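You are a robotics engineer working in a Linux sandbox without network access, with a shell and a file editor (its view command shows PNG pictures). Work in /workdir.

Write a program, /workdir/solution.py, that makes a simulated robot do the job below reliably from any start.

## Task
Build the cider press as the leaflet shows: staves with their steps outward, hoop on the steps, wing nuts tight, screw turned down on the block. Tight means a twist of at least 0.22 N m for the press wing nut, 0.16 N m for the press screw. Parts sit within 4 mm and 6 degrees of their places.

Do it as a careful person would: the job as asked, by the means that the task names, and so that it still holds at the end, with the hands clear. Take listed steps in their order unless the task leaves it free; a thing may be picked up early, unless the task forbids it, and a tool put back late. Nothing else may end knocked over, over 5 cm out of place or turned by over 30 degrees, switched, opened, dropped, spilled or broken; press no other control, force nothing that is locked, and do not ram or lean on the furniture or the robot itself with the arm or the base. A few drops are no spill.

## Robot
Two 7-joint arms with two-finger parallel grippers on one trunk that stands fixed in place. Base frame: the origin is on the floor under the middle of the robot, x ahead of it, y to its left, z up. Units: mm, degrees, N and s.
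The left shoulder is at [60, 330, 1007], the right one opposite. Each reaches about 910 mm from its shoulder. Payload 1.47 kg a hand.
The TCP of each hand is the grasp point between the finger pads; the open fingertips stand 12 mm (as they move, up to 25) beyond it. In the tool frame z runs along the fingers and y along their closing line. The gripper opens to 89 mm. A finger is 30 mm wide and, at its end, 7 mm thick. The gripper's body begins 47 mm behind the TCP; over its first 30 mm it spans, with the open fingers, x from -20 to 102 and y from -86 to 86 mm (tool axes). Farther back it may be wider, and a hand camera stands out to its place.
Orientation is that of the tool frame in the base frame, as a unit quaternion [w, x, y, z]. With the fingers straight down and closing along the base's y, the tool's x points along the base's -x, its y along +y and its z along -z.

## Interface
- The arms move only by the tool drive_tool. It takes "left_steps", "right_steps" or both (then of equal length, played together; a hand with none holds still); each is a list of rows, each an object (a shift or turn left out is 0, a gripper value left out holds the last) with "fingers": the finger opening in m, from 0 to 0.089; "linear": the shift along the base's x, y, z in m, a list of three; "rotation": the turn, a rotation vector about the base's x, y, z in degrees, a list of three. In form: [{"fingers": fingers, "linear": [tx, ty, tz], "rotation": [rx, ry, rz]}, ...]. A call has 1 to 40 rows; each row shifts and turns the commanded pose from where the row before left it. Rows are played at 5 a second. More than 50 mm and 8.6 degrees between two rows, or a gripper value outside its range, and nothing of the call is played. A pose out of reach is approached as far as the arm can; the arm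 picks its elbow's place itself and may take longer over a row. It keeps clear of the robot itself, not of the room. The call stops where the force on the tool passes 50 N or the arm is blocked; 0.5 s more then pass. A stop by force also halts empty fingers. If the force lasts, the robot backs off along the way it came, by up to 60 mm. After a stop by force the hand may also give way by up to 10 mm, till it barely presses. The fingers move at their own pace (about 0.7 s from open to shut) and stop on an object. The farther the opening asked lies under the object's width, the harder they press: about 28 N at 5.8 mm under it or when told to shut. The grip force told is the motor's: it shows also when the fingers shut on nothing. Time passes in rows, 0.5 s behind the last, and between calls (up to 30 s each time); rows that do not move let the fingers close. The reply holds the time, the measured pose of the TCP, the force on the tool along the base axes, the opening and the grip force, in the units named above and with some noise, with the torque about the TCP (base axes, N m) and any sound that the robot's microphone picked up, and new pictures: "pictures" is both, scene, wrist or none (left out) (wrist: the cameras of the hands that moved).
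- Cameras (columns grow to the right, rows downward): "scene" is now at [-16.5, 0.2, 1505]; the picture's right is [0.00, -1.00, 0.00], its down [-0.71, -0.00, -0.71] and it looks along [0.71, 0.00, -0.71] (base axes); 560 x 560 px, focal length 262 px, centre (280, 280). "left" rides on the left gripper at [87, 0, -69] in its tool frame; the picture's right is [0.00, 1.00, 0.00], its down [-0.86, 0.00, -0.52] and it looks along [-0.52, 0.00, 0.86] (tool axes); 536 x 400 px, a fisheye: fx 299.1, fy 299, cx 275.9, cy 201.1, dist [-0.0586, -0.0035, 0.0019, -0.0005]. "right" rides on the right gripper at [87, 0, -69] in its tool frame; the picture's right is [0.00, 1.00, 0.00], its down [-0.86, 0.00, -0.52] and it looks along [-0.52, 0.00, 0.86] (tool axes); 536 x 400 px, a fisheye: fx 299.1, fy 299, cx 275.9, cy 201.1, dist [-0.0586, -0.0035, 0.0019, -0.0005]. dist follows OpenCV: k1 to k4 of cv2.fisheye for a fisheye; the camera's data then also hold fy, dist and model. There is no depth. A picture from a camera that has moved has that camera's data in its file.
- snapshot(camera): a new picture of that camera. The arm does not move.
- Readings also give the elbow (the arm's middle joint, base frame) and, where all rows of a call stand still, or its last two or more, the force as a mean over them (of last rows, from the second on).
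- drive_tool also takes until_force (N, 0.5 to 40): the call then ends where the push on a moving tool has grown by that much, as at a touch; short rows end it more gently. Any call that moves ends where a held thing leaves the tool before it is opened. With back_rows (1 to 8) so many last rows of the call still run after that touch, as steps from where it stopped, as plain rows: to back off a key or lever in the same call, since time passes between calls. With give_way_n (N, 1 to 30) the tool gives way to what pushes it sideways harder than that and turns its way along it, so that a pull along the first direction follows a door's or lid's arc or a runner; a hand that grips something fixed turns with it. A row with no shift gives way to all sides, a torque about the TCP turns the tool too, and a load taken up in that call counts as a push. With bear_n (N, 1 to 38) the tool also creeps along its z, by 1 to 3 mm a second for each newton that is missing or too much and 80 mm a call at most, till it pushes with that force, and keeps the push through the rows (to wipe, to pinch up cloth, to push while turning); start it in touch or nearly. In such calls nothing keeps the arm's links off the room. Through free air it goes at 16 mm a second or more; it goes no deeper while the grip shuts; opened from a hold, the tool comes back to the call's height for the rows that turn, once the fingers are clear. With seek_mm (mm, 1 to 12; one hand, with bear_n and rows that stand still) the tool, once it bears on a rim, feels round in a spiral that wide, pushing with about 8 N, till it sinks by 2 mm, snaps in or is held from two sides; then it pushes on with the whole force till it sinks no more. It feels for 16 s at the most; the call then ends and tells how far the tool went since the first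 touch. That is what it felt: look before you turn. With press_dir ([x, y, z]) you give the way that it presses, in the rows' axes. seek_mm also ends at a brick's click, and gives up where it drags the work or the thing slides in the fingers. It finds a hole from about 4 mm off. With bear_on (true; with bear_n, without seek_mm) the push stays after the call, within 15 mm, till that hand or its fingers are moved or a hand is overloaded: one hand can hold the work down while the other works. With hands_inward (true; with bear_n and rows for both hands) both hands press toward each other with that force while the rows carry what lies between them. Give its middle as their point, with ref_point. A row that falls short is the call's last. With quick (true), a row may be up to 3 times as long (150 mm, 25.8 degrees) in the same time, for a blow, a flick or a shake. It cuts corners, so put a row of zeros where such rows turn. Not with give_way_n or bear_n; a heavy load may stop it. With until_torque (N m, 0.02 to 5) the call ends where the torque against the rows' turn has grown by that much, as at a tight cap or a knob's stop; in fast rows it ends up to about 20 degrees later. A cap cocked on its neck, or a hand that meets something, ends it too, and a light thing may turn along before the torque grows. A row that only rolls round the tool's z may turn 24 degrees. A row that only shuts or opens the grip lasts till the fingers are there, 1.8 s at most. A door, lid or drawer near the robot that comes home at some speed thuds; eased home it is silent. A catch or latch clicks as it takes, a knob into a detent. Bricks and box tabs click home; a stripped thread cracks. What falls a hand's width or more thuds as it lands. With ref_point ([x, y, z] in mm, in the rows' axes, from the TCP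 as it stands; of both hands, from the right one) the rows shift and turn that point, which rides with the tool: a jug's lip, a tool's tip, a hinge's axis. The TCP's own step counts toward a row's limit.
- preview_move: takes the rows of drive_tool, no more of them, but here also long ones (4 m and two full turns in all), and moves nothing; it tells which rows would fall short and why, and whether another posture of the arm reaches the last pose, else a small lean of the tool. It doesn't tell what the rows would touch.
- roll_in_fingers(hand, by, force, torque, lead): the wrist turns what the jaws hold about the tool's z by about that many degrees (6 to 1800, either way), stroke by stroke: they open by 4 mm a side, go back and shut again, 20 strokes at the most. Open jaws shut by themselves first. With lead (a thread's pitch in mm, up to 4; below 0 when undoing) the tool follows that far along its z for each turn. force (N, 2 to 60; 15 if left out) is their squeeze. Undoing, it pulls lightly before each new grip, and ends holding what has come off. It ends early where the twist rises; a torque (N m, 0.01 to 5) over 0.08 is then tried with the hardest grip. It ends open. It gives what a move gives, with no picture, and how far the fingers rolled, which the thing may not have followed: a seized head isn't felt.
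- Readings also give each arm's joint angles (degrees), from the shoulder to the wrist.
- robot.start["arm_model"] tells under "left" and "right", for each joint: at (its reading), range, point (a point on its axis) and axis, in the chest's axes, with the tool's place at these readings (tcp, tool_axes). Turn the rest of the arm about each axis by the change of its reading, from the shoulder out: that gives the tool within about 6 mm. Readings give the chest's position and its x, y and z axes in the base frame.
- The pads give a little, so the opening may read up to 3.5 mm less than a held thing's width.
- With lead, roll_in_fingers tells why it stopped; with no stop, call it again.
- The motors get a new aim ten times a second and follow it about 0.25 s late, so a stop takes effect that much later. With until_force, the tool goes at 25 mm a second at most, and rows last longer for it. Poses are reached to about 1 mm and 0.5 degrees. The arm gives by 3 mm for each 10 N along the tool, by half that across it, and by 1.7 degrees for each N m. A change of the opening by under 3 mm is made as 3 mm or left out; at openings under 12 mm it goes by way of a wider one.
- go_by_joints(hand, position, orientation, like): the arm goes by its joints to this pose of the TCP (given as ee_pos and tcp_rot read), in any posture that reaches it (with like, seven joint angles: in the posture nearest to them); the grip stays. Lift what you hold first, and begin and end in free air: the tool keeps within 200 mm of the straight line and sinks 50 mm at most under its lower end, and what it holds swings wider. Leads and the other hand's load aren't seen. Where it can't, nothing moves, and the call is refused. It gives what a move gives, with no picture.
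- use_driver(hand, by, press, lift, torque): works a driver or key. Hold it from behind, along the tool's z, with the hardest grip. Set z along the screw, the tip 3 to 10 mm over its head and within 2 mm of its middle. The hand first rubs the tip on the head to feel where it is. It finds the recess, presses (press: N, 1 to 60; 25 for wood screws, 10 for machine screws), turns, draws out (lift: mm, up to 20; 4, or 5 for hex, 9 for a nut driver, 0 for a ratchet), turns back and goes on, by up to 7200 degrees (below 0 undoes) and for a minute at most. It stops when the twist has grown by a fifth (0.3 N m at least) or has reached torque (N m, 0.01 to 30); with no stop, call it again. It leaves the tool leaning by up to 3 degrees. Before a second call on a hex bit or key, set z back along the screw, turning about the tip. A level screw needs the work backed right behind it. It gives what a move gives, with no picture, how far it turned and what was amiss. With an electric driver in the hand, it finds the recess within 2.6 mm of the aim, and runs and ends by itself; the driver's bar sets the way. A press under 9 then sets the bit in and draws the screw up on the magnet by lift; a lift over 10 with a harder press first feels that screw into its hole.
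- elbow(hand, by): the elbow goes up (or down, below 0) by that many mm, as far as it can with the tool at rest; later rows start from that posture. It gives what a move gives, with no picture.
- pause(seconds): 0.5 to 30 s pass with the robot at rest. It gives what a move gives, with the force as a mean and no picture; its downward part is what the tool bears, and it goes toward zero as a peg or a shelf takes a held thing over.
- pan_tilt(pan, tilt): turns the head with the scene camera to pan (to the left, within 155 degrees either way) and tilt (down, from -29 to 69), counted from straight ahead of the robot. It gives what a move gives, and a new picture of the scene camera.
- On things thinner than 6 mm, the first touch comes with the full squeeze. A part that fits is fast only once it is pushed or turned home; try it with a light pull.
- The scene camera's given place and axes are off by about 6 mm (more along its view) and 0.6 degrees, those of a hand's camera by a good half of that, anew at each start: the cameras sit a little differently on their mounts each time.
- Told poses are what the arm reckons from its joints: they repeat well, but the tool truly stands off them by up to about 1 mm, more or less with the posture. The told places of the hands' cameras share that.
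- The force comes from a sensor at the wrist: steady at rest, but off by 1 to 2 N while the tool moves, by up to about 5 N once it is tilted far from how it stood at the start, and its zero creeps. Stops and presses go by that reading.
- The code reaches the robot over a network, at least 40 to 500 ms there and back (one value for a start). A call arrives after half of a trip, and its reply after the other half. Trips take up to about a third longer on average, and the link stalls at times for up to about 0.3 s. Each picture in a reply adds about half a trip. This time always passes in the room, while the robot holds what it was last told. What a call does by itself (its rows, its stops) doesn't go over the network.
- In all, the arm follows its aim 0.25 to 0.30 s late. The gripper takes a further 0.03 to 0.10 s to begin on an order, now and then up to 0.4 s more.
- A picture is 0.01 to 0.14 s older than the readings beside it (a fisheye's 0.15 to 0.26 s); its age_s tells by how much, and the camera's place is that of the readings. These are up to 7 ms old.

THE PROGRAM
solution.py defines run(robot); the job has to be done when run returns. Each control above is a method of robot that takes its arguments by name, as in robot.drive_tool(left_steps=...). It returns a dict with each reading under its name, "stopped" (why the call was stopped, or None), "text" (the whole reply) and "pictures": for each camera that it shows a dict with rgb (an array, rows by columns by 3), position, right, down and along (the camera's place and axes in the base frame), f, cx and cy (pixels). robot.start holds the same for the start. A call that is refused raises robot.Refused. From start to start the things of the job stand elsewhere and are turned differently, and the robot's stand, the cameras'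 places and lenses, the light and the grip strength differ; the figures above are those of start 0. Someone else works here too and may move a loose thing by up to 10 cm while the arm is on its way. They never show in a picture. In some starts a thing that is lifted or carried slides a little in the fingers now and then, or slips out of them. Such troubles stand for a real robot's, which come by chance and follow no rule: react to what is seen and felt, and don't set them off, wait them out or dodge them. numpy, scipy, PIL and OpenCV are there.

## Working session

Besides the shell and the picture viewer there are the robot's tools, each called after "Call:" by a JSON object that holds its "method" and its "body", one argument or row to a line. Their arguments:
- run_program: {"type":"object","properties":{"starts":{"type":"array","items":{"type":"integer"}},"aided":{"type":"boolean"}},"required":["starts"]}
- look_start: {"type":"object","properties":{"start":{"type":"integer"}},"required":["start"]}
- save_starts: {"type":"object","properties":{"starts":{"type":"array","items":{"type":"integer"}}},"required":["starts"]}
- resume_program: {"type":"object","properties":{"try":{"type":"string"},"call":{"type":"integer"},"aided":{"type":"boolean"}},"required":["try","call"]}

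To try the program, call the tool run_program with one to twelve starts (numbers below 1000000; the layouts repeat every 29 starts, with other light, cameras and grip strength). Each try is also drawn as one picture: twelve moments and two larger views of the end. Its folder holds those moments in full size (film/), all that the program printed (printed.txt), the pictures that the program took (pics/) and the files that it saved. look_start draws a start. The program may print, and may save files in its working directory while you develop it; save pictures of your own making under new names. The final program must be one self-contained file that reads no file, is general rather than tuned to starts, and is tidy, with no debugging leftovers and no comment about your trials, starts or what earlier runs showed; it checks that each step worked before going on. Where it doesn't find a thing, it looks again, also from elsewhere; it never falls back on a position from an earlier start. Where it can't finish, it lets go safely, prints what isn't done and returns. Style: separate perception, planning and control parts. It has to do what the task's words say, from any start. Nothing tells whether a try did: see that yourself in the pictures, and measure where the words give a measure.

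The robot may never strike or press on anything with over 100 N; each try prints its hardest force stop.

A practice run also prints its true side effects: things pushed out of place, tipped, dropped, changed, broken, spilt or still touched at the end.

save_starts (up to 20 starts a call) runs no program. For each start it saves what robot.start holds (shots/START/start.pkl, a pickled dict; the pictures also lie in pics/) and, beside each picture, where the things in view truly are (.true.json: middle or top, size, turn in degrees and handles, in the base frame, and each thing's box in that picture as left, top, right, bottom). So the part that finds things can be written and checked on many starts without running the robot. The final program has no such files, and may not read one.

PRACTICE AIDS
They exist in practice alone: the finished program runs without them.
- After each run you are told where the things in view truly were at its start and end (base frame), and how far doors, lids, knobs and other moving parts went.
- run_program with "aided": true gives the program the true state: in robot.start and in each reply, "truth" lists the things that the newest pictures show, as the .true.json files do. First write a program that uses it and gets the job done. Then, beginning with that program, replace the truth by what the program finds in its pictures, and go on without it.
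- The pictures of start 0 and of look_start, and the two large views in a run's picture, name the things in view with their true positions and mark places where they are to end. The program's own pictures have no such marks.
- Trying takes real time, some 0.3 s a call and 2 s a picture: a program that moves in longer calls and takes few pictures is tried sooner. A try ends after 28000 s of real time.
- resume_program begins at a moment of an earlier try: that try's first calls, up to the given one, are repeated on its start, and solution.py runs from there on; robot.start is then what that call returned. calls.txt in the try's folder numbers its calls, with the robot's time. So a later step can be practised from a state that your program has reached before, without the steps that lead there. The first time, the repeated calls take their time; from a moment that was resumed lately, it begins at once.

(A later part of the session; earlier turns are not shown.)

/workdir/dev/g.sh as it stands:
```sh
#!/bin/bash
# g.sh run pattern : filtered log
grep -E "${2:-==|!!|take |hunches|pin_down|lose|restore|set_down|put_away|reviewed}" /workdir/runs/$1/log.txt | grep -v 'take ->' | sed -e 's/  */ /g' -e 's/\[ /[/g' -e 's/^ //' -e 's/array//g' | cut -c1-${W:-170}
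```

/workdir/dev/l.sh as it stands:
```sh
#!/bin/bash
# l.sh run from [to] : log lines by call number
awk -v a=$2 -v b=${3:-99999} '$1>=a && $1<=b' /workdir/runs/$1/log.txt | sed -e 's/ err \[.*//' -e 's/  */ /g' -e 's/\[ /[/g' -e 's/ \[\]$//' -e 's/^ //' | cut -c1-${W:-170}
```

Call:
{"method": "run_program", "body": {
  "starts": [0,1,2,3,4,5],
  "aided": true
}}

```text
start 0: the program ran to its end; ended at 1479 s after 746 calls; force stops 0; side effects: none; picture: runs/022_start0/film.png
truly, at the start (base frame, mm): oak stave middle [565.0, 287.0, 806.0], turned -88.0 degrees; oak stave middle [611.0, 289.0, 806.0], turned -88.0 degrees; oak stave middle [657.0, 291.0, 806.0], turned -88.0 degrees; oak stave middle [567.0, 235.0, 806.0], turned -88.0 degrees; oak stave middle [613.0, 237.0, 806.0], turned -88.0 degrees; oak stave middle [659.0, 239.0, 806.0], turned -88.0 degrees; oak stave middle [574.0, -208.0, 806.0], turned -89.0 degrees; oak stave middle [620.0, -208.0, 806.0], turned -89.0 degrees; oak stave middle [666.0, -207.0, 806.0], turned -89.0 degrees; oak stave middle [575.0, -260.0, 806.0], turned -89.0 degrees; oak stave middle [621.0, -260.0, 806.0], turned -89.0 degrees; oak stave middle [667.0, -259.0, 806.0], turned -89.0 degrees; basket hoop middle [781.0, 311.0, 751.0], turned -91.0 degrees; pressing block middle [862.0, -224.0, 805.0], turned -91.0 degrees; crossbeam middle [570.0, 22.0, 753.0], turned -96.0 degrees; brass collar middle [678.0, 446.0, 744.0], turned -93.0 degrees
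truly, at the end (base frame, mm): oak stave middle [815.0, 10.0, 820.0], turned 90.0 degrees; oak stave middle [685.0, -24.0, 820.0], turned -60.0 degrees; oak stave middle [745.0, -60.0, 820.0], turned 0.0 degrees; oak stave middle [806.0, -25.0, 820.0], turned 60.0 degrees; oak stave middle [710.0, -50.0, 820.0], turned -30.0 degrees; oak stave middle [780.0, 71.0, 820.0], turned 150.0 degrees; oak stave middle [675.0, 10.0, 820.0], turned -90.0 degrees; oak stave middle [780.0, -51.0, 820.0], turned 30.0 degrees; oak stave middle [709.0, 71.0, 820.0], turned -150.0 degrees; oak stave middle [806.0, 45.0, 820.0], turned 120.0 degrees; oak stave middle [684.0, 45.0, 820.0], turned -120.0 degrees; oak stave middle [745.0, 80.0, 820.0], turned 180.0 degrees; basket hoop middle [744.0, 9.0, 866.0], turned -87.0 degrees; pressing block middle [745.0, 11.0, 845.0], turned -91.0 degrees; crossbeam middle [745.0, 11.0, 943.0], turned -90.0 degrees; brass collar middle [683.0, 468.0, 744.0], turned -40.0 degrees
not done: collar, collar, wing nut, wing nut, screw
['15:fingers missed the collar', '15:fingers missed the collar', '15:collar slipped out of the fing', '15:fingers missed the collar']

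start 1: the program ran to its end; ended at 1823 s after 1021 calls; force stops 0; side effects: none; picture: runs/022_start1/film.png
truly, at the start (base frame, mm): oak stave middle [551.0, 302.0, 806.0], turned -92.0 degrees; oak stave middle [597.0, 301.0, 806.0], turned -92.0 degrees; oak stave middle [643.0, 299.0, 806.0], turned -92.0 degrees; oak stave middle [549.0, 250.0, 806.0], turned -92.0 degrees; oak stave middle [595.0, 249.0, 806.0], turned -92.0 degrees; oak stave middle [641.0, 247.0, 806.0], turned -92.0 degrees; oak stave middle [599.0, -189.0, 806.0], turned -113.0 degrees; oak stave middle [642.0, -208.0, 806.0], turned -113.0 degrees; oak stave middle [684.0, -226.0, 806.0], turned -113.0 degrees; oak stave middle [579.0, -237.0, 806.0], turned -113.0 degrees; oak stave middle [621.0, -255.0, 806.0], turned -113.0 degrees; oak stave middle [663.0, -274.0, 806.0], turned -113.0 degrees; basket hoop middle [793.0, 288.0, 751.0], turned -92.0 degrees; pressing block middle [803.0, -237.0, 805.0], turned -86.0 degrees; crossbeam middle [558.0, 33.0, 753.0], turned -101.0 degrees; brass collar middle [582.0, 400.0, 744.0], turned -59.0 degrees
truly, at the end (base frame, mm): oak stave middle [815.0, 10.0, 820.0], turned 90.0 degrees; oak stave middle [684.0, -25.0, 820.0], turned -60.0 degrees; oak stave middle [781.0, 71.0, 820.0], turned 150.0 degrees; oak stave middle [805.0, -25.0, 820.0], turned 60.0 degrees; oak stave middle [675.0, 10.0, 820.0], turned -90.0 degrees; oak stave middle [745.0, -60.0, 820.0], turned 0.0 degrees; oak stave middle [711.0, -51.0, 820.0], turned -30.0 degrees; oak stave middle [684.0, 44.0, 820.0], turned -120.0 degrees; oak stave middle [745.0, 80.0, 820.0], turned 180.0 degrees; oak stave middle [806.0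, 45.0, 820.0], turned 120.0 degrees; oak stave middle [780.0, -51.0, 820.0], turned 29.0 degrees; oak stave middle [710.0, 71.0, 820.0], turned -150.0 degrees; basket hoop middle [744.0, 12.0, 866.0], turned -94.0 degrees; pressing block middle [746.0, 9.0, 845.0], turned -54.0 degrees; crossbeam middle [746.0, 10.0, 943.0], turned -90.0 degrees; brass collar middle [744.0, 132.0, 960.0], turned -82.0 degrees
the press is built
[]

start 2: the program ran to its end; ended at 2502 s after 1402 calls; force stops 0; side effects: none; picture: runs/022_start2/film.png
truly, at the start (base frame, mm): oak stave middle [546.0, 299.0, 806.0], turned -95.0 degrees; oak stave middle [592.0, 295.0, 806.0], turned -95.0 degrees; oak stave middle [638.0, 291.0, 806.0], turned -95.0 degrees; oak stave middle [541.0, 247.0, 806.0], turned -95.0 degrees; oak stave middle [587.0, 243.0, 806.0], turned -95.0 degrees; oak stave middle [633.0, 239.0, 806.0], turned -95.0 degrees; oak stave middle [593.0, -214.0, 806.0], turned -96.0 degrees; oak stave middle [639.0, -219.0, 806.0], turned -96.0 degrees; oak stave middle [685.0, -223.0, 806.0], turned -96.0 degrees; oak stave middle [588.0, -266.0, 806.0], turned -96.0 degrees; oak stave middle [634.0, -270.0, 806.0], turned -96.0 degrees; oak stave middle [680.0, -275.0, 806.0], turned -96.0 degrees; basket hoop middle [760.0, 316.0, 751.0], turned -93.0 degrees; pressing block middle [806.0, -237.0, 805.0], turned -90.0 degrees; crossbeam middle [577.0, -10.0, 753.0], turned -98.0 degrees; brass collar middle [576.0, 405.0, 744.0], turned -73.0 degrees
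truly, at the end (base frame, mm): oak stave middle [815.0, 10.0, 820.0], turned 90.0 degrees; oak stave middle [684.0, -25.0, 820.0], turned -60.0 degrees; oak stave middle [780.0, 70.0, 820.0], turned 150.0 degrees; oak stave middle [805.0, -25.0, 820.0], turned 59.0 degrees; oak stave middle [675.0, 9.0, 820.0], turned -90.0 degrees; oak stave middle [745.0, -60.0, 820.0], turned 0.0 degrees; oak stave middle [710.0, -50.0, 820.0], turned -30.0 degrees; oak stave middle [684.0, 45.0, 820.0], turned -120.0 degrees; oak stave middle [745.0, 80.0, 820.0], turned 180.0 degrees; oak stave middle [806.0, 45.0, 820.0], turned 120.0 degrees; oak stave middle [780.0, -51.0, 820.0], turned 30.0 degrees; oak stave middle [709.0, 70.0, 820.0], turned -150.0 degrees; basket hoop middle [745.0, 11.0, 866.0], turned -94.0 degrees; pressing block middle [745.0, 11.0, 845.0], turned -70.0 degrees; crossbeam middle [745.0, 10.0, 943.0], turned -90.0 degrees; brass collar middle [745.0, -112.0, 960.0], turned 125.0 degrees
not done: wing nut, screw
['16:collar slipped out of the fing', '17:wing nut does not come tight', '18:wing nut does not come tight', '18:ing nut can be brought to its ', '18:ing nut can be brought to its ', '18:wing nut is stuck', '18:wing nut is stuck', '18:wing nut is stuck']

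start 3: the program ran to its end; ended at 1612 s after 788 calls; force stops 0; side effects: none; picture: runs/022_start3/film.png
truly, at the start (base frame, mm): oak stave middle [578.0, 295.0, 806.0], turned -91.0 degrees; oak stave middle [624.0, 294.0, 806.0], turned -91.0 degrees; oak stave middle [670.0, 294.0, 806.0], turned -91.0 degrees; oak stave middle [577.0, 243.0, 806.0], turned -91.0 degrees; oak stave middle [623.0, 242.0, 806.0], turned -91.0 degrees; oak stave middle [669.0, 242.0, 806.0], turned -91.0 degrees; oak stave middle [599.0, -211.0, 806.0], turned -95.0 degrees; oak stave middle [645.0, -215.0, 806.0], turned -95.0 degrees; oak stave middle [691.0, -219.0, 806.0], turned -95.0 degrees; oak stave middle [595.0, -263.0, 806.0], turned -95.0 degrees; oak stave middle [641.0, -267.0, 806.0], turned -95.0 degrees; oak stave middle [686.0, -271.0, 806.0], turned -95.0 degrees; basket hoop middle [846.0, 342.0, 751.0], turned -91.0 degrees; pressing block middle [805.0, -254.0, 805.0], turned -79.0 degrees; crossbeam middle [592.0, 39.0, 753.0], turned -93.0 degrees; brass collar middle [576.0, 379.0, 744.0], turned -87.0 degrees
truly, at the end (base frame, mm): oak stave middle [815.0, 10.0, 820.0], turned 90.0 degrees; oak stave middle [745.0, -60.0, 820.0], turned 0.0 degrees; oak stave middle [780.0, 71.0, 820.0], turned 150.0 degrees; oak stave middle [806.0, -26.0, 820.0], turned 60.0 degrees; oak stave middle [710.0, -52.0, 820.0], turned -30.0 degrees; oak stave middle [710.0, 70.0, 820.0], turned -150.0 degrees; oak stave middle [882.0, -112.0, 747.0], turned -27.0 degrees; oak stave middle [685.0, 44.0, 820.0], turned -120.0 degrees; oak stave middle [745.0, 80.0, 820.0], turned -180.0 degrees; oak stave middle [685.0, -25.0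, 820.0], turned -61.0 degrees; oak stave middle [780.0, -51.0, 820.0], turned 30.0 degrees; oak stave middle [806.0, 45.0, 820.0], turned 121.0 degrees; basket hoop middle [846.0, 342.0, 751.0], turned -91.0 degrees; pressing block middle [805.0, -255.0, 805.0], turned -79.0 degrees; crossbeam middle [592.0, 39.0, 753.0], turned -93.0 degrees; brass collar middle [576.0, 379.0, 744.0], turned -87.0 degrees
not done: stave, hoop, block, crossbeam, collar, collar, wing nut, wing nut, screw
['2:left arm has no free way', '7:stave slipped out of the finge', '11:tave can be brought to its pla', '11:tave can be brought to its pla', '11:tave can be brought to its pla', '11:tave can be brought to its pla']

start 4: the program ran to its end; ended at 1973 s after 1038 calls; force stops 0; side effects: none; picture: runs/022_start4/film.png
truly, at the start (base frame, mm): oak stave middle [575.0, 274.0, 806.0], turned -85.0 degrees; oak stave middle [621.0, 279.0, 806.0], turned -85.0 degrees; oak stave middle [667.0, 283.0, 806.0], turned -85.0 degrees; oak stave middle [580.0, 223.0, 806.0], turned -85.0 degrees; oak stave middle [626.0, 227.0, 806.0], turned -85.0 degrees; oak stave middle [671.0, 231.0, 806.0], turned -85.0 degrees; oak stave middle [590.0, -198.0, 806.0], turned -94.0 degrees; oak stave middle [636.0, -201.0, 806.0], turned -94.0 degrees; oak stave middle [682.0, -204.0, 806.0], turned -94.0 degrees; oak stave middle [587.0, -250.0, 806.0], turned -94.0 degrees; oak stave middle [633.0, -253.0, 806.0], turned -94.0 degrees; oak stave middle [679.0, -256.0, 806.0], turned -94.0 degrees; basket hoop middle [795.0, 297.0, 751.0], turned -90.0 degrees; pressing block middle [819.0, -245.0, 805.0], turned -90.0 degrees; crossbeam middle [569.0, 20.0,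 753.0], turned -77.0 degrees; brass collar middle [669.0, 440.0, 744.0], turned -57.0 degrees
truly, at the end (base frame, mm): oak stave middle [684.0, -26.0, 820.0], turned -59.0 degrees; oak stave middle [745.0, -61.0, 820.0], turned 0.0 degrees; oak stave middle [806.0, -25.0, 820.0], turned 60.0 degrees; oak stave middle [710.0, -51.0, 820.0], turned -30.0 degrees; oak stave middle [780.0, 70.0, 820.0], turned 150.0 degrees; oak stave middle [675.0, 10.0, 820.0], turned -90.0 degrees; oak stave middle [684.0, 45.0, 820.0], turned -120.0 degrees; oak stave middle [745.0, 79.0, 820.0], turned -180.0 degrees; oak stave middle [806.0, 45.0, 820.0], turned 120.0 degrees; oak stave middle [780.0, -51.0, 820.0], turned 30.0 degrees; oak stave middle [710.0, 70.0, 820.0], turned -150.0 degrees; basket hoop middle [745.0, 9.0, 866.0], turned -87.0 degrees; pressing block middle [746.0, 9.0, 845.0], turned -35.0 degrees; crossbeam middle [745.0, 10.0, 943.0], turned -90.0 degrees; brass collar middle [746.0, 132.0, 960.0], turned -74.0 degrees; brass collar middle [745.0, -112.0, 960.0], turned -105.0 degrees
not done: wing nut, screw
['18:wing nut slipped out of the fi', '18:ing nut can be brought to its ', '18:ing nut can be brought to its ', '18:ing nut can be brought to its ']

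start 5: the program ran to its end; ended at 2452 s after 1101 calls; force stops 0; side effects: none; picture: runs/022_start5/film.png
truly, at the start (base frame, mm): oak stave middle [546.0, 287.0, 806.0], turned -82.0 degrees; oak stave middle [592.0, 293.0, 806.0], turned -82.0 degrees; oak stave middle [637.0, 300.0, 806.0], turned -82.0 degrees; oak stave middle [554.0, 235.0, 806.0], turned -82.0 degrees; oak stave middle [599.0, 242.0, 806.0], turned -82.0 degrees; oak stave middle [645.0, 249.0, 806.0], turned -82.0 degrees; oak stave middle [572.0, -191.0, 806.0], turned -112.0 degrees; oak stave middle [615.0, -208.0, 806.0], turned -112.0 degrees; oak stave middle [658.0, -226.0, 806.0], turned -112.0 degrees; oak stave middle [553.0, -239.0, 806.0], turned -112.0 degrees; oak stave middle [595.0, -256.0, 806.0], turned -112.0 degrees; oak stave middle [638.0, -274.0, 806.0], turned -112.0 degrees; basket hoop middle [853.0, 333.0, 751.0], turned -70.0 degrees; pressing block middle [775.0, -220.0, 805.0], turned -86.0 degrees; crossbeam middle [562.0, 21.0, 753.0], turned -93.0 degrees; brass collar middle [681.0, 438.0, 744.0], turned -108.0 degrees
truly, at the end (base frame, mm): oak stave middle [675.0, 10.0, 820.0], turned -90.0 degrees; oak stave middle [684.0, -25.0, 820.0], turned -60.0 degrees; oak stave middle [745.0, -60.0, 820.0], turned 0.0 degrees; oak stave middle [806.0, -25.0, 820.0], turned 60.0 degrees; oak stave middle [710.0, -51.0, 820.0], turned -30.0 degrees; oak stave middle [780.0, 71.0, 820.0], turned 150.0 degrees; oak stave middle [806.0, 45.0, 820.0], turned 120.0 degrees; oak stave middle [684.0, 45.0, 820.0], turned -119.0 degrees; oak stave middle [745.0, 80.0, 820.0], turned 180.0 degrees; oak stave middle [815.0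, 10.0, 820.0], turned 90.0 degrees; oak stave middle [780.0, -51.0, 820.0], turned 30.0 degrees; oak stave middle [711.0, 71.0, 820.0], turned -150.0 degrees; basket hoop middle [744.0, 10.0, 866.0], turned -89.0 degrees; pressing block middle [746.0, 11.0, 845.0], turned -45.0 degrees; crossbeam middle [745.0, 10.0, 943.0], turned -90.0 degrees; brass collar middle [745.0, 131.0, 960.0], turned -131.0 degrees
the press is built
[]
```

```bash
cd /workdir; for s in 0 1 2 3 4 5; do tail -1 runs/022_start$s/log.txt; done; W=200 dev/g.sh 022_start0 | awk '$1>440' | head -40; dev/l.sh 022_start0 455 490 | head -50
```

```text
 746  1479 real 1201
1021  1823 real 1405
1402  2502 real 1897
 788  1612 real 1363
1038  1973 real 1559
1101  2451 real 1631
461 945 set_down -> [-0.7 0.9 -1.2 0.1 0. -0. ]
461 945 == step 14 BEAM real 821
465 952 take crossbeam left [569.3 21.8 753.1] lean0 to [744.3 10.4 930. ] e52 h-96>-90 tilt54>54 w36 drop11 st474/638 real 825
489 999 set_down -> [0.3 0.8 -0.2 0.2 0.1 0.1]
489 999 == step 15 COLLAR real 862
490 999 take collar left [677.7 445.7 744. ] lean0 to [744.2 132.4 956. ] e26 h-0>-15 tilt20>20 w26 drop0 st472/599 real 873
497 1020 !! take Trouble('the fingers missed the collar')
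497 1020 !! TROUBLE Trouble('the fingers missed the collar')
497 1020 == review real 880
539 1077 lose COLLAR [677.5 445.9 743.9]
539 1077 hunches COLLAR [([696., 461., 744.])] 11s
557 1125 pin_down COLLAR (([697. , 461.2, 746.6]), 'lean0 s0.62 q0.54') 4s
557 1125 restore COLLAR [697. 461.2 746.6] lean0
557 1125 reviewed; lost []
557 1125 == step 15 COLLAR real 956
558 1125 take collar left [697. 461.2 746.6] lean0 to [744.2 132.4 956. ] e26 h75>-15 tilt20>20 w26 drop0 st540/599 real 966
566 1147 !! take Trouble('the fingers missed the collar')
566 1147 !! TROUBLE Trouble('the fingers missed the collar')
566 1147 == review real 971
607 1207 lose COLLAR [697.6 460.4 745.7]
607 1207 hunches COLLAR [([676., 480., 744.]), ([996., -527., 742.]), ([996., -583., 743.])] 10s
625 1252 pin_down COLLAR (([677. , 479.9, 746.4]), 'lean0 s0.61 q0.55') 4s
625 1252 restore COLLAR [677. 479.9 746.4] lean0
625 1252 reviewed; lost []
625 1252 == step 15 COLLAR real 1045
626 1252 take collar left [677. 479.9 746.4] lean0 to [744.2 132.4 956. ] e26 h-29>-15 tilt20>20 w26 drop0 st501/599 real 1057
634 1276 !! take Dropped('the collar slipped out of the fingers')
634 1276 !! TROUBLE Dropped('the collar slipped out of the fingers')
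634 1276 lose COLLAR [675.6 479.9 757.4]
634 1276 == review real 1064
675 1341 hunches COLLAR [([678., 460., 744.]), ([995., -519., 743.]), ([995., -579., 743.])] 9s
693 1383 pin_down COLLAR (([679.1, 460.7, 746.4]), 'lean0 s0.62 q0.54') 4s
693 1383 restore COLLAR [679.1 460.7 746.4] lean0
693 1383 reviewed; lost []
693 1383 == step 15 COLLAR real 1140
694 1383 take collar left [679.1 460.7 746.4] lean0 to [744.2 132.4 956. ] e26 h19>-15 tilt20>20 w26 drop0 st476/599 real 1151
702 1408 !! take Trouble('the fingers missed the collar')
702 1408 !! TROUBLE Trouble('the fingers missed the collar')
702 1408 == review real 1158
743 1464 reviewed; lost []
457 934 > r [737.5 8.5 998.7] F [-0.9, 0.0, -2.5] M [0.0, -0.18, 0.0] w 35.9
457 934 enter -> True h89.0
458 941 > r [737. 8.8 909.5] F [-1.2, -0.1, -1.2] M [-0.01, -0.14, -0.01] w 35.9
458 941 lower -> h-0.2
461 945 see BLOCK 1 d [-0.7 0.9 -1.2 0.1 0. -0. ] s0.75 a0.88 n346
461 945 set_down -> [-0.7 0.9 -1.2 0.1 0. -0. ]
461 945 == step 14 BEAM real 821
465 952 can_make -> True
465 952 take crossbeam left [569.3 21.8 753.1] lean0 to [744.3 10.4 930. ] e52 h-96>-90 tilt54>54 w36 drop11 st474/638 real 825
469 960 see BEAM 1 d [1.2 1.7 -0.8 -0. 0. 0. ] s1.00 a0.66 n532
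471 963 > l [571.1 22.9 767.5] F [-0.6, 0.0, 0.5] M [0.05, -0.07, 0.07] w 49.9
473 966 > l [571.1 22.6 787.6] F [-0.5, 0.0, -3.5] M [0.09, -0.06, 0.05] w 35.9
476 969 see BEAM 1 d [0.8 0.1 1.5 0.1 0.1 -0.2] s0.83 a0.64 n640
476 969 check_load -> held [-0.3 -0.1 -1. ] est-true [0.2 2.1 -0.7] tilt 0.3/0
476 969 take -> w 35.9 q [-15. 44. 37. 107. 50. 40. -124.]
477 969 carry [577. 24. 789.] [601. 29. 870.] [642. 36. 1012.] [700. 21. 1005.] [744. 10. 1000.]
481 984 see BEAM 1 d [1.1 0.1 1.4 0. -0. -0.2] s0.79 a0.58 n684
481 984 see BEAM 1 d [1.1 0.1 1.4 -0. -0. -0.2] s0.79 a0.57 n684
481 984 see BEAM 1 d [7.6 0. -3.3 0. -0. -0.2] s0.80 a0.59 n676
481 984 see BEAM 1 d [14.1 -0.1 -8. 0. -0. -0.1] s0.80 a0.59 n671
481 984 see BEAM 1 d [2.2 0.5 -0.8 -1.4 -0.3 0.5] s0.31 a0.65 n572
481 984 see BEAM 1 d [8.2 0.4 -5. -1.3 -0. 0.5] s0.29 a0.61 n570
481 984 see BEAM 1 d [1.1 0.1 1.4 -0. -0. -0.3] s0.79 a0.56 n685
481 984 see BEAM 1 d [9.2 0. -4.5 -0. -0. -0.2] s0.79 a0.58 n678
481 984 check_load -> held [-0.7 -0.1 -0.9] est-true [0.7 1.2 -0.6] tilt 0.4/1
481 984 see PRESS 1 d [1. 1. -0.4 0. -0. 0. ] s1.00 a0.65 n84
485 992 > l [745.7 11.7 999.6] F [-0.6, 0.1, -3.9] M [0.03, -0.07, 0.07] w 35.9
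485 992 enter -> True h41.5
486 994 > l [745.5 11.8 969.3] F [-1.0, -0.2, -3.8] M [0.08, -0.07, 0.06] w 35.9
486 994 lower -> h11.2
489 999 see BEAM 1 d [0.3 0.8 -0.2 0.2 0.1 0.1] s0.96 a0.68 n486
489 999 see BEAM 1 d [0.1 1.6 -11. 0.4 0.1 0. ] s0.96 a0.67 n491
489 999 set_down -> [0.3 0.8 -0.2 0.2 0.1 0.1]
489 999 == step 15 COLLAR real 862
490 999 can_make -> True
490 999 take collar left [677.7 445.7 744. ] lean0 to [744.2 132.4 956. ] e26 h-0>-15 tilt20>20 w26 drop0 st472/599 real 873
```

View /workdir/runs/022_start5/film.png

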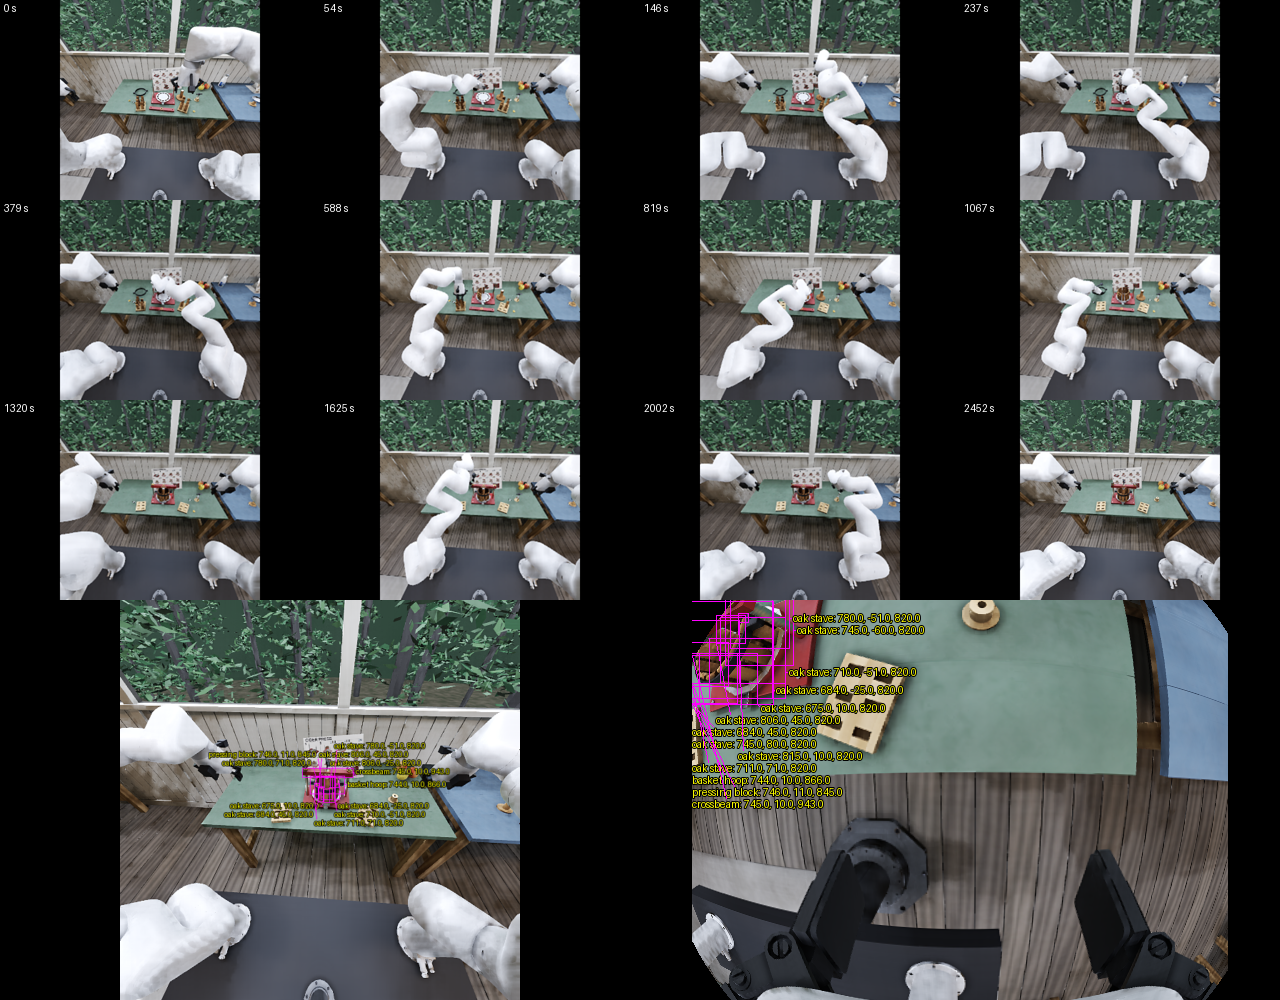

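```bash
cd /workdir && dev/l.sh 022_start0 491 497; dev/l.sh 022_start0 560 566;  dev/l.sh 022_start0 627 634; echo; for s in 1 2 4 5; do grep -A9 'take collar' runs/022_start$s/log.txt | grep -E 'take|see COLL|> ' | sed -e 's/  */ /g' -e 's/\[ /[/g' | cut -c1-130| head -14; done
```

```text
493 1014 see COLLAR 1 d [-0.1 0.1 -0.2 -0. -0. 0. ] s0.83 a0.92 n116
495 1018 > l [674.7 446.7 770.7] F [-0.7, 0.2, 0.8] M [-0.03, -0.06, 0.0] w 40.8
497 1020 !! take Trouble('the fingers missed the collar')
497 1020 !! TROUBLE Trouble('the fingers missed the collar')
497 1020 == review real 880
562 1141 see COLLAR 1 d [0.7 -0.7 -0.9 0. -0. -0. ] s0.82 a0.91 n115
564 1145 > l [696.5 458.1 771.2] F [-0.6, -0.1, 0.3] M [-0.02, -0.08, -0.02] w 41.6
566 1147 !! take Trouble('the fingers missed the collar')
566 1147 !! TROUBLE Trouble('the fingers missed the collar')
566 1147 == review real 971
630 1270 see COLLAR 1 d [-0.9 -0.1 -0.4 -0. -0. -0. ] s0.81 a0.87 n113
632 1274 > l [673.7 480.7 771. ] F [-1.3, 0.1, 0.4] M [-0.01, -0.18, 0.03] w 42.1
634 1276 > l [673.4 481. 784.2] F [-1.4, 0.1, 0.5] M [-0.02, -0.2, 0.03] w 0.0 ['stopped in r: the held thing left the tool; the commanded p']
634 1276 !! take Dropped('the collar slipped out of the fingers')
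634 1276 !! TROUBLE Dropped('the collar slipped out of the fingers')
634 1276 lose COLLAR [675.6 479.9 757.4]
634 1276 == review real 1064

 485 980 take collar left [582.3 399.8 744.3] lean0 to [744.6 131.7 956.3] e26 h15>-15 tilt20>20 w26 drop0 st370/600 real 871
 489 1000 see COLLAR 1 d [-0. 0.1 -0.3 0. -0. 0. ] s0.90 a0.89 n114
 491 1004 > l [580.6 399.3 769.9] F [-0.4, 0.6, 0.0] M [-0.09, -0.09, -0.04] w 41.5 []
 493 1007 > l [580.5 399.6 790.8] F [-0.1, 0.1, -0.1] M [-0.03, -0.04, -0.03] w 24.0 []
 496 1010 see COLLAR 1 d [0.7 -0. -0.4 -0.1 0.4 -0. ] s0.79 a0.71 n119
 496 1010 see COLLAR 1 d [0.8 -0.1 -0.5 -0.1 0.6 -0. ] s0.79 a0.71 n118
 496 1010 see COLLAR 1 d [3.5 -0.1 -7.9 -0.1 0.5 -0. ] s0.78 a0.71 n119
 496 1010 see COLLAR 1 d [6. -0.1 -15.2 -0.1 0.2 -0. ] s0.78 a0.71 n119
 496 1010 see COLLAR 1 d [-5. 0.1 -1.1 -0. 0.1 -0. ] s0.24 a0.53 n125
 496 1010 see COLLAR 1 d [-3.4 -0.5 -1.7 0.3 -1.4 0.1] s0.11 a0.38 n123
 527 1061 take collar right [555.6 -346. 744.3] lean0 to [744.6 -112.3 956.3] e26 h-45>15 tilt20>20 w26 drop0 st363/605 real 927
 531 1066 see COLLAR 1 d [0.5 -0.3 -0.3 -0. -0. 0. ] s0.85 a0.90 n116
 533 1069 > r [555.1 -344.4 769. ] F [-0.1, 1.7, 0.6] M [-0.15, -0.04, -0.07] w 42.0 []
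 535 1072 > r [555. -344.8 788.9] F [0.0, 1.7, -0.3] M [-0.19, -0.05, -0.08] w 25.2 []
 600 1129 take collar left [575.3 405.3 743.9] lean0 to [744.4 131.8 956. ] e26 h45>-15 tilt20>20 w26 drop0 st381/600 real 941
 604 1134 see COLLAR 1 d [0.5 0.9 -0.3 0. -0. 0. ] s0.88 a0.90 n115
 606 1137 > l [573.5 405. 769.8] F [-0.8, 0.8, 0.1] M [-0.13, -0.08, -0.04] w 41.9 []
 608 1140 > l [573.6 404.1 789.6] F [-0.7, 0.8, 0.1] M [-0.14, -0.06, -0.04] w 23.9 []
 611 1143 see COLLAR 1 d [-0.4 -0. -0.4 0.1 0.2 0. ] s0.87 a0.80 n117
 611 1143 check_load -> held [1. 0. 0.5] est-true [-0.8 1.3 -0.3] tilt 0.1/0
 611 1143 take -> w 23.9 q [-40. 22. 33. 127. -56. 28. 84.]
 616 1153 see COLLAR 1 d [-0.5 -0. -0.3 -0. -1.4 -0. ] s0.87 a0.71 n118
 616 1153 check_load -> held [1. 0. 0.4] est-true [0. 0.6 0.2] tilt 1.8/2
 630 1186 take collar right [556.3 -367.7 743.9] lean0 to [744.5 -112.2 955.9] e26 h-45>15 tilt20>20 w26 drop0 st362/605 real 988
 634 1190 see COLLAR 1 d [0.4 0.2 -0.3 -0. -0. 0. ] s0.83 a0.93 n112
 636 1194 > r [554.6 -364.7 769.6] F [-0.3, -0.2, 0.7] M [0.04, -0.01, 0.02] w 41.6 []
 638 1196 > r [555.1 -364.3 790.2] F [-0.1, -0.1, 0.5] M [0.01, 0.02, 0.01] w 0.0 ['stopped in r): the held thing left the tool; t
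 638 1196 !! take Dropped('the collar slipped out of the fingers')
 561 1086 take collar left [668. 439.9 744.1] lean0 to [744.2 132.6 956.1] e26 h0>-15 tilt20>20 w26 drop0 st462/599 real 946
 565 1106 see COLLAR 1 d [-0.4 -0.7 -0.3 0. -0. -0. ] s0.84 a0.88 n115
 567 1109 > l [665.1 438.9 769.5] F [-0.5, -0.4, 0.3] M [0.06, -0.04, 0.01] w 41.6 []
 569 1112 > l [665.6 439.3 789.8] F [-0.7, 0.1, -0.1] M [-0.01, -0.06, -0.02] w 25.2 []
 572 1116 see COLLAR 1 d [0.4 -0. -0.6 -0.1 -0. -0. ] s0.68 a0.75 n126
 572 1116 see COLLAR 1 d [0.5 -0. -0.7 -0.2 0.1 -0.1] s0.68 a0.75 n125
 572 1116 see COLLAR 1 d [3.1 -0.1 -8.1 -0.1 -0.1 -0. ] s0.67 a0.75 n126
 572 1116 see COLLAR 1 d [-1.1 -0.5 -6. 0.2 0. 0.1] s0.32 a0.72 n123
 572 1116 see COLLAR 1 d [0.3 -0.1 0.1 0.1 0.2 0. ] s0.11 a0.39 n128
 572 1116 see COLLAR 1 d [-2.2 0.2 -1.5 -0.1 -1.9 -0.1] s0.11 a0.42 n125
 589 1152 take collar right [601.6 -395. 744.1] lean0 to [744.6 -111.4 956.1] e26 h30>15 tilt20>20 w26 drop0 st406/605 real 993
 593 1157 see COLLAR 1 d [-0.5 -0.9 0.1 0. -0. -0. ] s0.89 a0.87 n119
 595 1160 > r [598.7 -396.8 770.6] F [-0.2, 0.9, 0.4] M [-0.13, 0.01, -0.01] w 42.0 []
 597 1163 > r [599. -396.4 791.3] F [-0.2, 0.7, 0.0] M [-0.11, 0.01, -0.01] w 24.0 []
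 514 1243 take collar left [680.9 438.1 744.3] lean0 to [744.8 131.8 956.3] e26 h15>-15 tilt20>20 w26 drop0 st473/600 real 931
 518 1263 see COLLAR 1 d [0. 0.3 -0.3 0. -0. 0. ] s0.90 a0.87 n112
 520 1268 > l [678.3 438.3 770.6] F [-0.3, 0.1, 0.5] M [0.0, -0.01, 0.02] w 41.5 []
 522 1272 > l [678.2 437.6 790.9] F [-0.1, 0.6, 0.4] M [-0.07, 0.03, -0.02] w 24.0 []
 525 1276 see COLLAR 1 d [1.4 0.3 -0. 0.1 0. 0. ] s0.64 a0.74 n115
 525 1276 see COLLAR 1 d [1.7 0.2 -0.3 0.4 0.3 0.1] s0.65 a0.74 n115
 525 1276 see COLLAR 1 d [4. 0.3 -7.4 0.4 -0.3 0.1] s0.63 a0.75 n113
 525 1276 see COLLAR 1 d [-1. 0.1 -8.1 -0. -0.2 -0. ] s0.43 a0.84 n108
 525 1276 see COLLAR 1 d [-0.5 -2.1 -3.6 1.3 -2.2 0.7] s0.20 a0.53 n114
 525 1276 see COLLAR 1 d [-2.3 0.8 -0.7 -0.4 -1.1 -0.2] s0.12 a0.44 n119
 542 1324 take collar right [561.7 -345.5 744.3] lean0 to [744.9 -112.2 956.3] e26 h-45>15 tilt20>20 w26 drop0 st369/606 real 985
 546 1331 see COLLAR 1 d [0.4 -0.1 -0.4 -0. -0. 0. ] s0.82 a0.90 n121
 548 1335 > r [559.3 -343.9 769. ] F [-1.6, -0.3, -0.5] M [0.01, -0.25, 0.09] w 42.0 []
 550 1339 > r [559. -344.2 789.1] F [-1.1, 0.1, -1.2] M [-0.06, -0.19, 0.05] w 26.0 []
```

```bash
cd /workdir && W=190 dev/g.sh 022_start2 '==|!!|take |hunches|pin_down|lose|restore|set_down|put_away|sight|tighten|enter|lower' | awk '$1>715' | head -64
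```

```text
717 1334 set_down -> [-0.4 0.4 -0.1 0.2 -0.6 0. ]
717 1334 == step 17 NUT real 1102
721 1338 take wing nut left [642.9 400.1 751.7] lean0 to [744.4 131.8 973. ] e9 h69>-15 tilt20>20 w4 drop0 st475/598 real 1103
757 1394 enter -> False h7.7
771 1414 enter -> True h0.0
771 1414 lower -> h0.0
774 1418 set_down -> [-0.3 1.2 -0.4 -0.2 -0.5 -0.4]
774 1418 == step 17 NUT real 1160
778 1422 sight level 969.1 (end 964.0) heading 165
927 1653 !! screw_home Trouble('the wing nut does not come tight')
927 1653 !! TROUBLE Trouble('the wing nut does not come tight')
927 1653 == review real 1296
963 1707 == step 17 NUT real 1332
970 1726 sight level 962.8 (end 964.0) heading 106
981 1739 tighten -> 0.463
984 1743 sight level 965.3 (end 964.0) heading 105
984 1743 == step 18 NUT real 1350
988 1749 take wing nut right [517. -296.6 751.7] lean0 to [744.5 -112.2 972.9] e9 h95>15 tilt20>20 w4 drop0 st394/603 real 1353
1010 1785 enter -> True h-0.5
1010 1785 lower -> h-0.5
1013 1789 set_down -> [-0.5 -0.5 -0.5 0.3 -0.3 -0.6]
1013 1789 == step 18 NUT real 1381
1017 1793 sight level 968.6 (end 963.9) heading 15
1152 2009 !! screw_home Trouble('the wing nut does not come tight')
1152 2009 !! TROUBLE Trouble('the wing nut does not come tight')
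1152 2009 == review real 1509
1191 2059 lose NUT [744.5 -112.2 980.4]
1191 2059 hunches NUT [([487., 216., 750.]), ([480., 267., 750.]), ([485., 169., 769.]), ([481., 325., 751.])] 9s
1206 2098 pin_down NUT None 8s
1221 2131 pin_down NUT None 8s
1236 2165 pin_down NUT None 8s
1236 2165 == step 18 NUT real 1639
1236 2165 !! TROUBLE Trouble('no wing nut can be brought to its place')
1236 2165 == review real 1639
1273 2233 hunches NUT [([483., -12., 751.]), ([483., 59., 751.]), ([480., 113., 749.]), ([488., 242., 752.])] 10s
1291 2283 pin_down NUT None 8s
1309 2320 pin_down NUT None 8s
1327 2357 pin_down NUT None 8s
1327 2357 == step 18 NUT real 1789
1327 2357 !! TROUBLE Trouble('no wing nut can be brought to its place')
1327 2357 == review real 1789
1364 2422 hunches NUT [([769., -103., 1015.]), ([486., 170., 750.]), ([479., 98., 754.]), ([481., 229., 751.])] 8s
1382 2463 pin_down NUT (([744.2, -112.4, 972.4]), 'lean0 s0.60 q0.39') 7s
1382 2463 restore NUT [744.2 -112.4 972.4] lean0
1382 2463 == step 18 NUT real 1870
1386 2479 take wing nut right [744.2 -112.4 972.4] lean0 to [744.5 -112.2 972.9] e9 h37>-20 tilt30>30 w37 drop0 st552/586 real 1881
1394 2491 !! take Trouble('the wing nut is stuck')
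1394 2491 !! TROUBLE Trouble('the wing nut is stuck')
1394 2491 put_away
1395 2493 !! put_away Trouble('the wing nut is stuck')
1395 2493 !! TROUBLE Trouble('the wing nut is stuck')
1395 2493 put_away
1396 2494 !! put_away Trouble('the wing nut is stuck')
1396 2494 !! TROUBLE Trouble('the wing nut is stuck')
```

```bash
cd /workdir && dev/l.sh 022_start2 735 800 | grep -v 'see ' | cut -c1-140 | head -50; echo ...; dev/l.sh 022_start2 800 930 | grep '>' | cut -c1-150 | head -30; dev/l.sh 022_start2 964 984; for s in 1 4 5; do echo; W=100 dev/g.sh 022_start$s 'sight|tighten|screw_home|step 1[789]'; done
```

```text
737 1363 check_load -> held [-1.6 0.2 -1.6]
741 1369 > l [735. 133.9 1020.5] F [-1.2, 0.3, 0.8] M [-0.06, -0.1, 0.02] w 4.0 ['stopped in r): the force on the tool changed by as much as
743 1372 > l [734.9 135. 1020.5] F [-0.9, 0.2, 0.4] M [-0.03, -0.05, 0.03] w 4.0 ['stopped in r: the force on the tool changed by as much as
745 1375 > l [735.5 133.2 1020.7] F [-0.9, 0.3, 1.1] M [-0.05, -0.07, 0.02] w 4.0 ['stopped in r: the force on the tool changed by as much a
747 1378 > l [734.8 135.1 1020.6] F [-0.9, 0.3, 0.5] M [-0.04, -0.07, 0.02] w 4.0 ['stopped in r: the force on the tool changed by as much a
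749 1381 > l [734.9 133.3 1020.7] F [-1.0, 0.3, 1.0] M [-0.03, -0.06, 0.03] w 4.0 ['stopped in r: the force on the tool changed by as much a
751 1384 > l [735.7 135.2 1020.4] F [-0.7, 0.6, 1.3] M [-0.08, -0.08, 0.01] w 4.0 ['stopped in r: the force on the tool changed by as much a
753 1387 > l [735.3 133.4 1020.6] F [-1.1, 0.1, 0.9] M [-0.02, -0.1, 0.05] w 4.0 ['stopped in r: the force on the tool changed by as much as
755 1390 > l [733.8 134.9 1020.5] F [-0.8, 0.2, 1.4] M [-0.05, -0.03, 0.02] w 4.0 ['stopped in r: the force on the tool changed by as much a
757 1394 > l [734.1 133.6 1020.6] F [-0.4, 0.3, 0.8] M [-0.04, -0.04, 0.02] w 4.0 ['stopped in r: the force on the tool changed by as much a
757 1394 enter -> False h7.7
761 1398 check_load -> held [0.8 0.2 0.7]
765 1404 > l [738.3 133.1 1019.9] F [-0.7, 1.2, 0.3] M [-0.08, -0.05, 0.01] w 4.0 ['stopped in r): the force on the tool changed by as much 
767 1407 > l [736.3 133.2 1020.5] F [-0.8, 0.0, 0.7] M [0.0, -0.07, 0.03] w 4.0 ['stopped in r: the force on the tool changed by as much as 
769 1410 > l [739. 132.3 1020.5] F [-0.8, 0.5, 1.0] M [-0.07, -0.08, 0.02] w 4.0 ['stopped in r: the force on the tool changed by as much as
771 1414 > l [737.5 134.1 1011.3] F [-0.5, 0.6, 0.6] M [-0.05, -0.07, -0.01] w 4.0 ['stopped in r: the force on the tool changed by as much 
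771 1414 enter -> True h0.0
771 1414 lower -> h0.0
774 1418 set_down -> [-0.3 1.2 -0.4 -0.2 -0.5 -0.4]
774 1418 == step 17 NUT real 1160
778 1422 sight level 969.1 (end 964.0) heading 165
788 1437 > l [737.2 134.9 1006.1] F [0.6, -0.1, 0.8] M [0.05, 0.13, 0.0] w 14.0 ['stopped in r: the held thing left the tool; the commanded 
789 1439 > l [737.1 134.9 1005.3] F [-1.0, 0.1, 0.6] M [-0.03, -0.05, 0.03] w 14.4 ['stopped in r: the held thing left the tool; the command
794 1448 > l [736.9 134.6 1005.5] F [-3.4, 1.3, 0.6] M [0.0, 0.04, 0.03] w 14.0 ['stopped in r: the held thing left the tool; the commanded 
...
806 1469 > l [736.6 133.2 1003. ] F [-4.3, 2.5, 0.8] M [-0.03, 0.04, 0.02] w 14.4 ['stopped in r: the held thing left the tool; the commanded p']
808 1472 > l [737.7 134.1 1004.7] F [-1.0, 0.8, 3.0] M [-0.06, -0.11, 0.01] w 12.4 ['stopped in r: the held thing left the tool; the commanded p']
821 1492 > l [737.5 133.2 1004.1] F [-1.1, 0.0, 3.1] M [-0.05, -0.07, 0.02] w 12.8 ['stopped in r: the held thing left the tool; the commanded p']
858 1553 > l [737.8 134.7 1002. ] F [-0.9, 0.1, 0.0] M [-0.1, 0.0, 0.05] w 9.5 ['stopped in r): the torque grew by the amount asked; the com']
860 1555 > l [738. 134.6 1002.6] F [-1.6, 0.9, 0.3] M [-0.11, -0.09, 0.05] w 9.2 ['stopped in r: the torque grew by the amount asked; the comm']
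862 1557 > l [737.9 134.3 1002.4] F [-1.0, 0.2, 0.0] M [-0.04, -0.09, 0.03] w 12.4 ['stopped in r: the torque grew by the amount asked; the comm']
869 1565 > l [732.1 140.6 1004.9] F [-23.8, 13.1, 8.8] M [0.26, 0.59, 0.1] w 16.7 ['stopped in r: the torque grew by the amount asked; the comm']
871 1568 > l [740.2 141.1 1007.4] F [1.0, 1.6, 0.9] M [-0.02, -0.07, 0.02] w 7.9 ['stopped in r: the torque grew by the amount asked; the comm']
873 1570 > l [739.7 140. 1008.5] F [-1.5, 1.4, 3.1] M [-0.08, -0.11, 0.04] w 13.1 ['stopped in r: the torque grew by the amount asked; the comm']
880 1578 > l [733.2 142. 1004.2] F [-21.9, 12.8, 6.1] M [0.24, 0.55, 0.06] w 16.7 ['stopped in r: the torque grew by the amount asked; the comm']
882 1582 > l [740.9 139.9 1007.5] F [0.5, 1.8, 0.9] M [-0.02, -0.18, 0.05] w 12.4 ['stopped in r: the torque grew by the amount asked; the comm']
884 1584 > l [735.9 135.8 1007.9] F [-7.7, 2.5, 4.5] M [-0.12, 0.05, 0.05] w 11.2 ['stopped in r: the torque grew by the amount asked; the comm']
889 1592 > l [730.5 138.1 1005.5] F [-7.3, 2.2, 2.1] M [0.0, 0.12, 0.08] w 14.4 ['stopped in r: the held thing left the tool; the commanded p']
895 1603 > l [730.3 137.8 1004.1] F [-6.5, 2.3, 1.6] M [0.0, 0.05, 0.08] w 14.0 ['stopped in r: the held thing left the tool; the commanded p']
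903 1617 > l [732.9 140.8 1003.9] F [-20.7, 10.6, 5.9] M [0.16, 0.36, 0.15] w 16.4 ['stopped in r: the torque grew by the amount asked; the comm']
905 1621 > l [740.9 140.7 1006.7] F [0.6, 1.9, 1.7] M [0.01, -0.16, 0.01] w 13.1 ['stopped in r: the torque grew by the amount asked; the comm']
907 1623 > l [741.8 140.9 1006.9] F [0.1, 1.5, 1.4] M [-0.09, -0.16, 0.0] w 12.8 ['stopped in r: the torque grew by the amount asked; the comm']
914 1631 > l [738.3 134. 1005.1] F [-3.6, 0.9, 3.1] M [-0.19, -0.09, 0.64] w 27.5 ['stopped in r: the torque grew by the amount asked; the comm']
916 1634 > l [733.2 141.8 1004.8] F [-6.1, 2.1, 2.5] M [-0.09, -0.02, 0.09] w 14.8 ['stopped in r: the held thing left the tool; the commanded p']
923 1644 > l [735.1 134.5 1008.9] F [-16.4, 5.9, 8.4] M [-0.08, 0.26, 0.39] w 19.3 ['stopped in r: the torque grew by the amount asked; the comm']
924 1645 > l [731.5 135.9 1008. ] F [-6.6, 1.8, 2.2] M [0.03, 0.1, 0.12] w 10.1 ['stopped in r: the held thing left the tool; the commanded p']
928 1656 > l [723.8 140.4 1051.3] F [-0.9, 0.7, -0.2] M [-0.1, -0.11, 0.01] w 46.1
970 1726 sight level 962.8 (end 964.0) heading 106
976 1734 > l [738.3 138.4 1003. ] F [-3.9, 3.7, 1.0] M [-0.01, -0.03, 0.22] w 15.7 ['stopped in r: the torque grew by the amount asked; the comm']
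979 1737 > l [738.8 136. 1002.4] F [-0.6, -0.2, 0.3] M [0.03, -0.07, 0.04] w 12.4 ['stopped in r: the held thing left the tool; the commanded p']
981 1739 tighten -> 0.463
984 1743 sight level 965.3 (end 964.0) heading 105
984 1743 screw_home -> True
984 1743 == step 18 NUT real 1350

551 1098 == step 17 NUT real 954
580 1143 == step 17 NUT real 982
584 1147 sight level 971.5 (end 964.3) heading -15
673 1284 tighten -> 0.467
676 1288 sight level 964.4 (end 964.3) heading 135
676 1288 screw_home -> True
676 1288 == step 18 NUT real 1064
705 1333 == step 18 NUT real 1099
709 1337 sight level 969.5 (end 964.3) heading 15
811 1492 tighten -> 0.474
814 1496 sight level 964.6 (end 964.3) heading 162
814 1496 screw_home -> True
814 1496 == step 19 SCREW real 1187
838 1546 == step 19 SCREW real 1230
842 1550 sight level 923.6 (end 910.3) heading 30
945 1718 tighten -> 1.308
948 1722 sight level 914.5 (end 910.3) heading 30
948 1722 screw_home -> False
948 1722 == step 19 SCREW real 1341
951 1726 sight level 913.1 (end 910.3) heading 30
964 1741 tighten -> 0.739
967 1746 sight level 914.4 (end 910.3) heading 30
967 1746 screw_home -> False
967 1746 == step 19 SCREW real 1356
970 1749 sight level 913.2 (end 910.3) heading 30
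981 1762 tighten -> 0.615
984 1766 sight level 913.4 (end 910.3) heading 30
984 1766 screw_home -> True

613 1188 == step 17 NUT real 1020
644 1235 == step 17 NUT real 1054
648 1238 sight level 969.9 (end 964.1) heading 165
739 1387 tighten -> 0.685
742 1392 sight level 961.5 (end 964.1) heading 133
742 1392 screw_home -> True
742 1392 == step 18 NUT real 1143
852 1603 == step 18 NUT real 1303
940 1786 == step 18 NUT real 1439
995 1898 == step 18 NUT real 1518

566 1374 == step 17 NUT real 1017
593 1434 == step 17 NUT real 1056
597 1439 sight level 971.5 (end 964.3) heading 165
708 1663 tighten -> 0.820
711 1668 sight level 964.1 (end 964.3) heading 130
711 1668 screw_home -> True
711 1668 == step 18 NUT real 1176
738 1722 == step 18 NUT real 1212
763 1775 == step 18 NUT real 1247
767 1780 sight level 969.3 (end 964.3) heading 15
863 1973 tighten -> 0.471
866 1978 sight level 964.1 (end 964.3) heading 160
866 1978 screw_home -> True
866 1978 == step 19 SCREW real 1350
890 2046 == step 19 SCREW real 1402
894 2052 sight level 922.8 (end 910.3) heading 15
993 2252 tighten -> 0.783
996 2258 sight level 914.1 (end 910.3) heading 15
996 2258 screw_home -> False
996 2258 == step 19 SCREW real 1514
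999 2263 sight level 913.3 (end 910.3) heading 15
1010 2283 tighten -> 0.634
1013 2289 sight level 914.2 (end 910.3) heading 15
1013 2289 screw_home -> False
1013 2289 == step 19 SCREW real 1528
1016 2294 sight level 912.9 (end 910.3) heading 15
1027 2313 tighten -> 0.666
1030 2319 sight level 914.0 (end 910.3) heading 15
1030 2319 screw_home -> False
1030 2319 == step 19 SCREW real 1544
1033 2324 sight level 912.8 (end 910.3) heading 15
1044 2342 tighten -> 0.655
1047 2348 sight level 914.1 (end 910.3) heading 15
1047 2348 screw_home -> False
1047 2348 == step 19 SCREW real 1564
1050 2353 sight level 913.1 (end 910.3) heading 15
1060 2370 tighten -> 0.768
1063 2375 sight level 913.8 (end 910.3) heading 15
1063 2375 screw_home -> True
```

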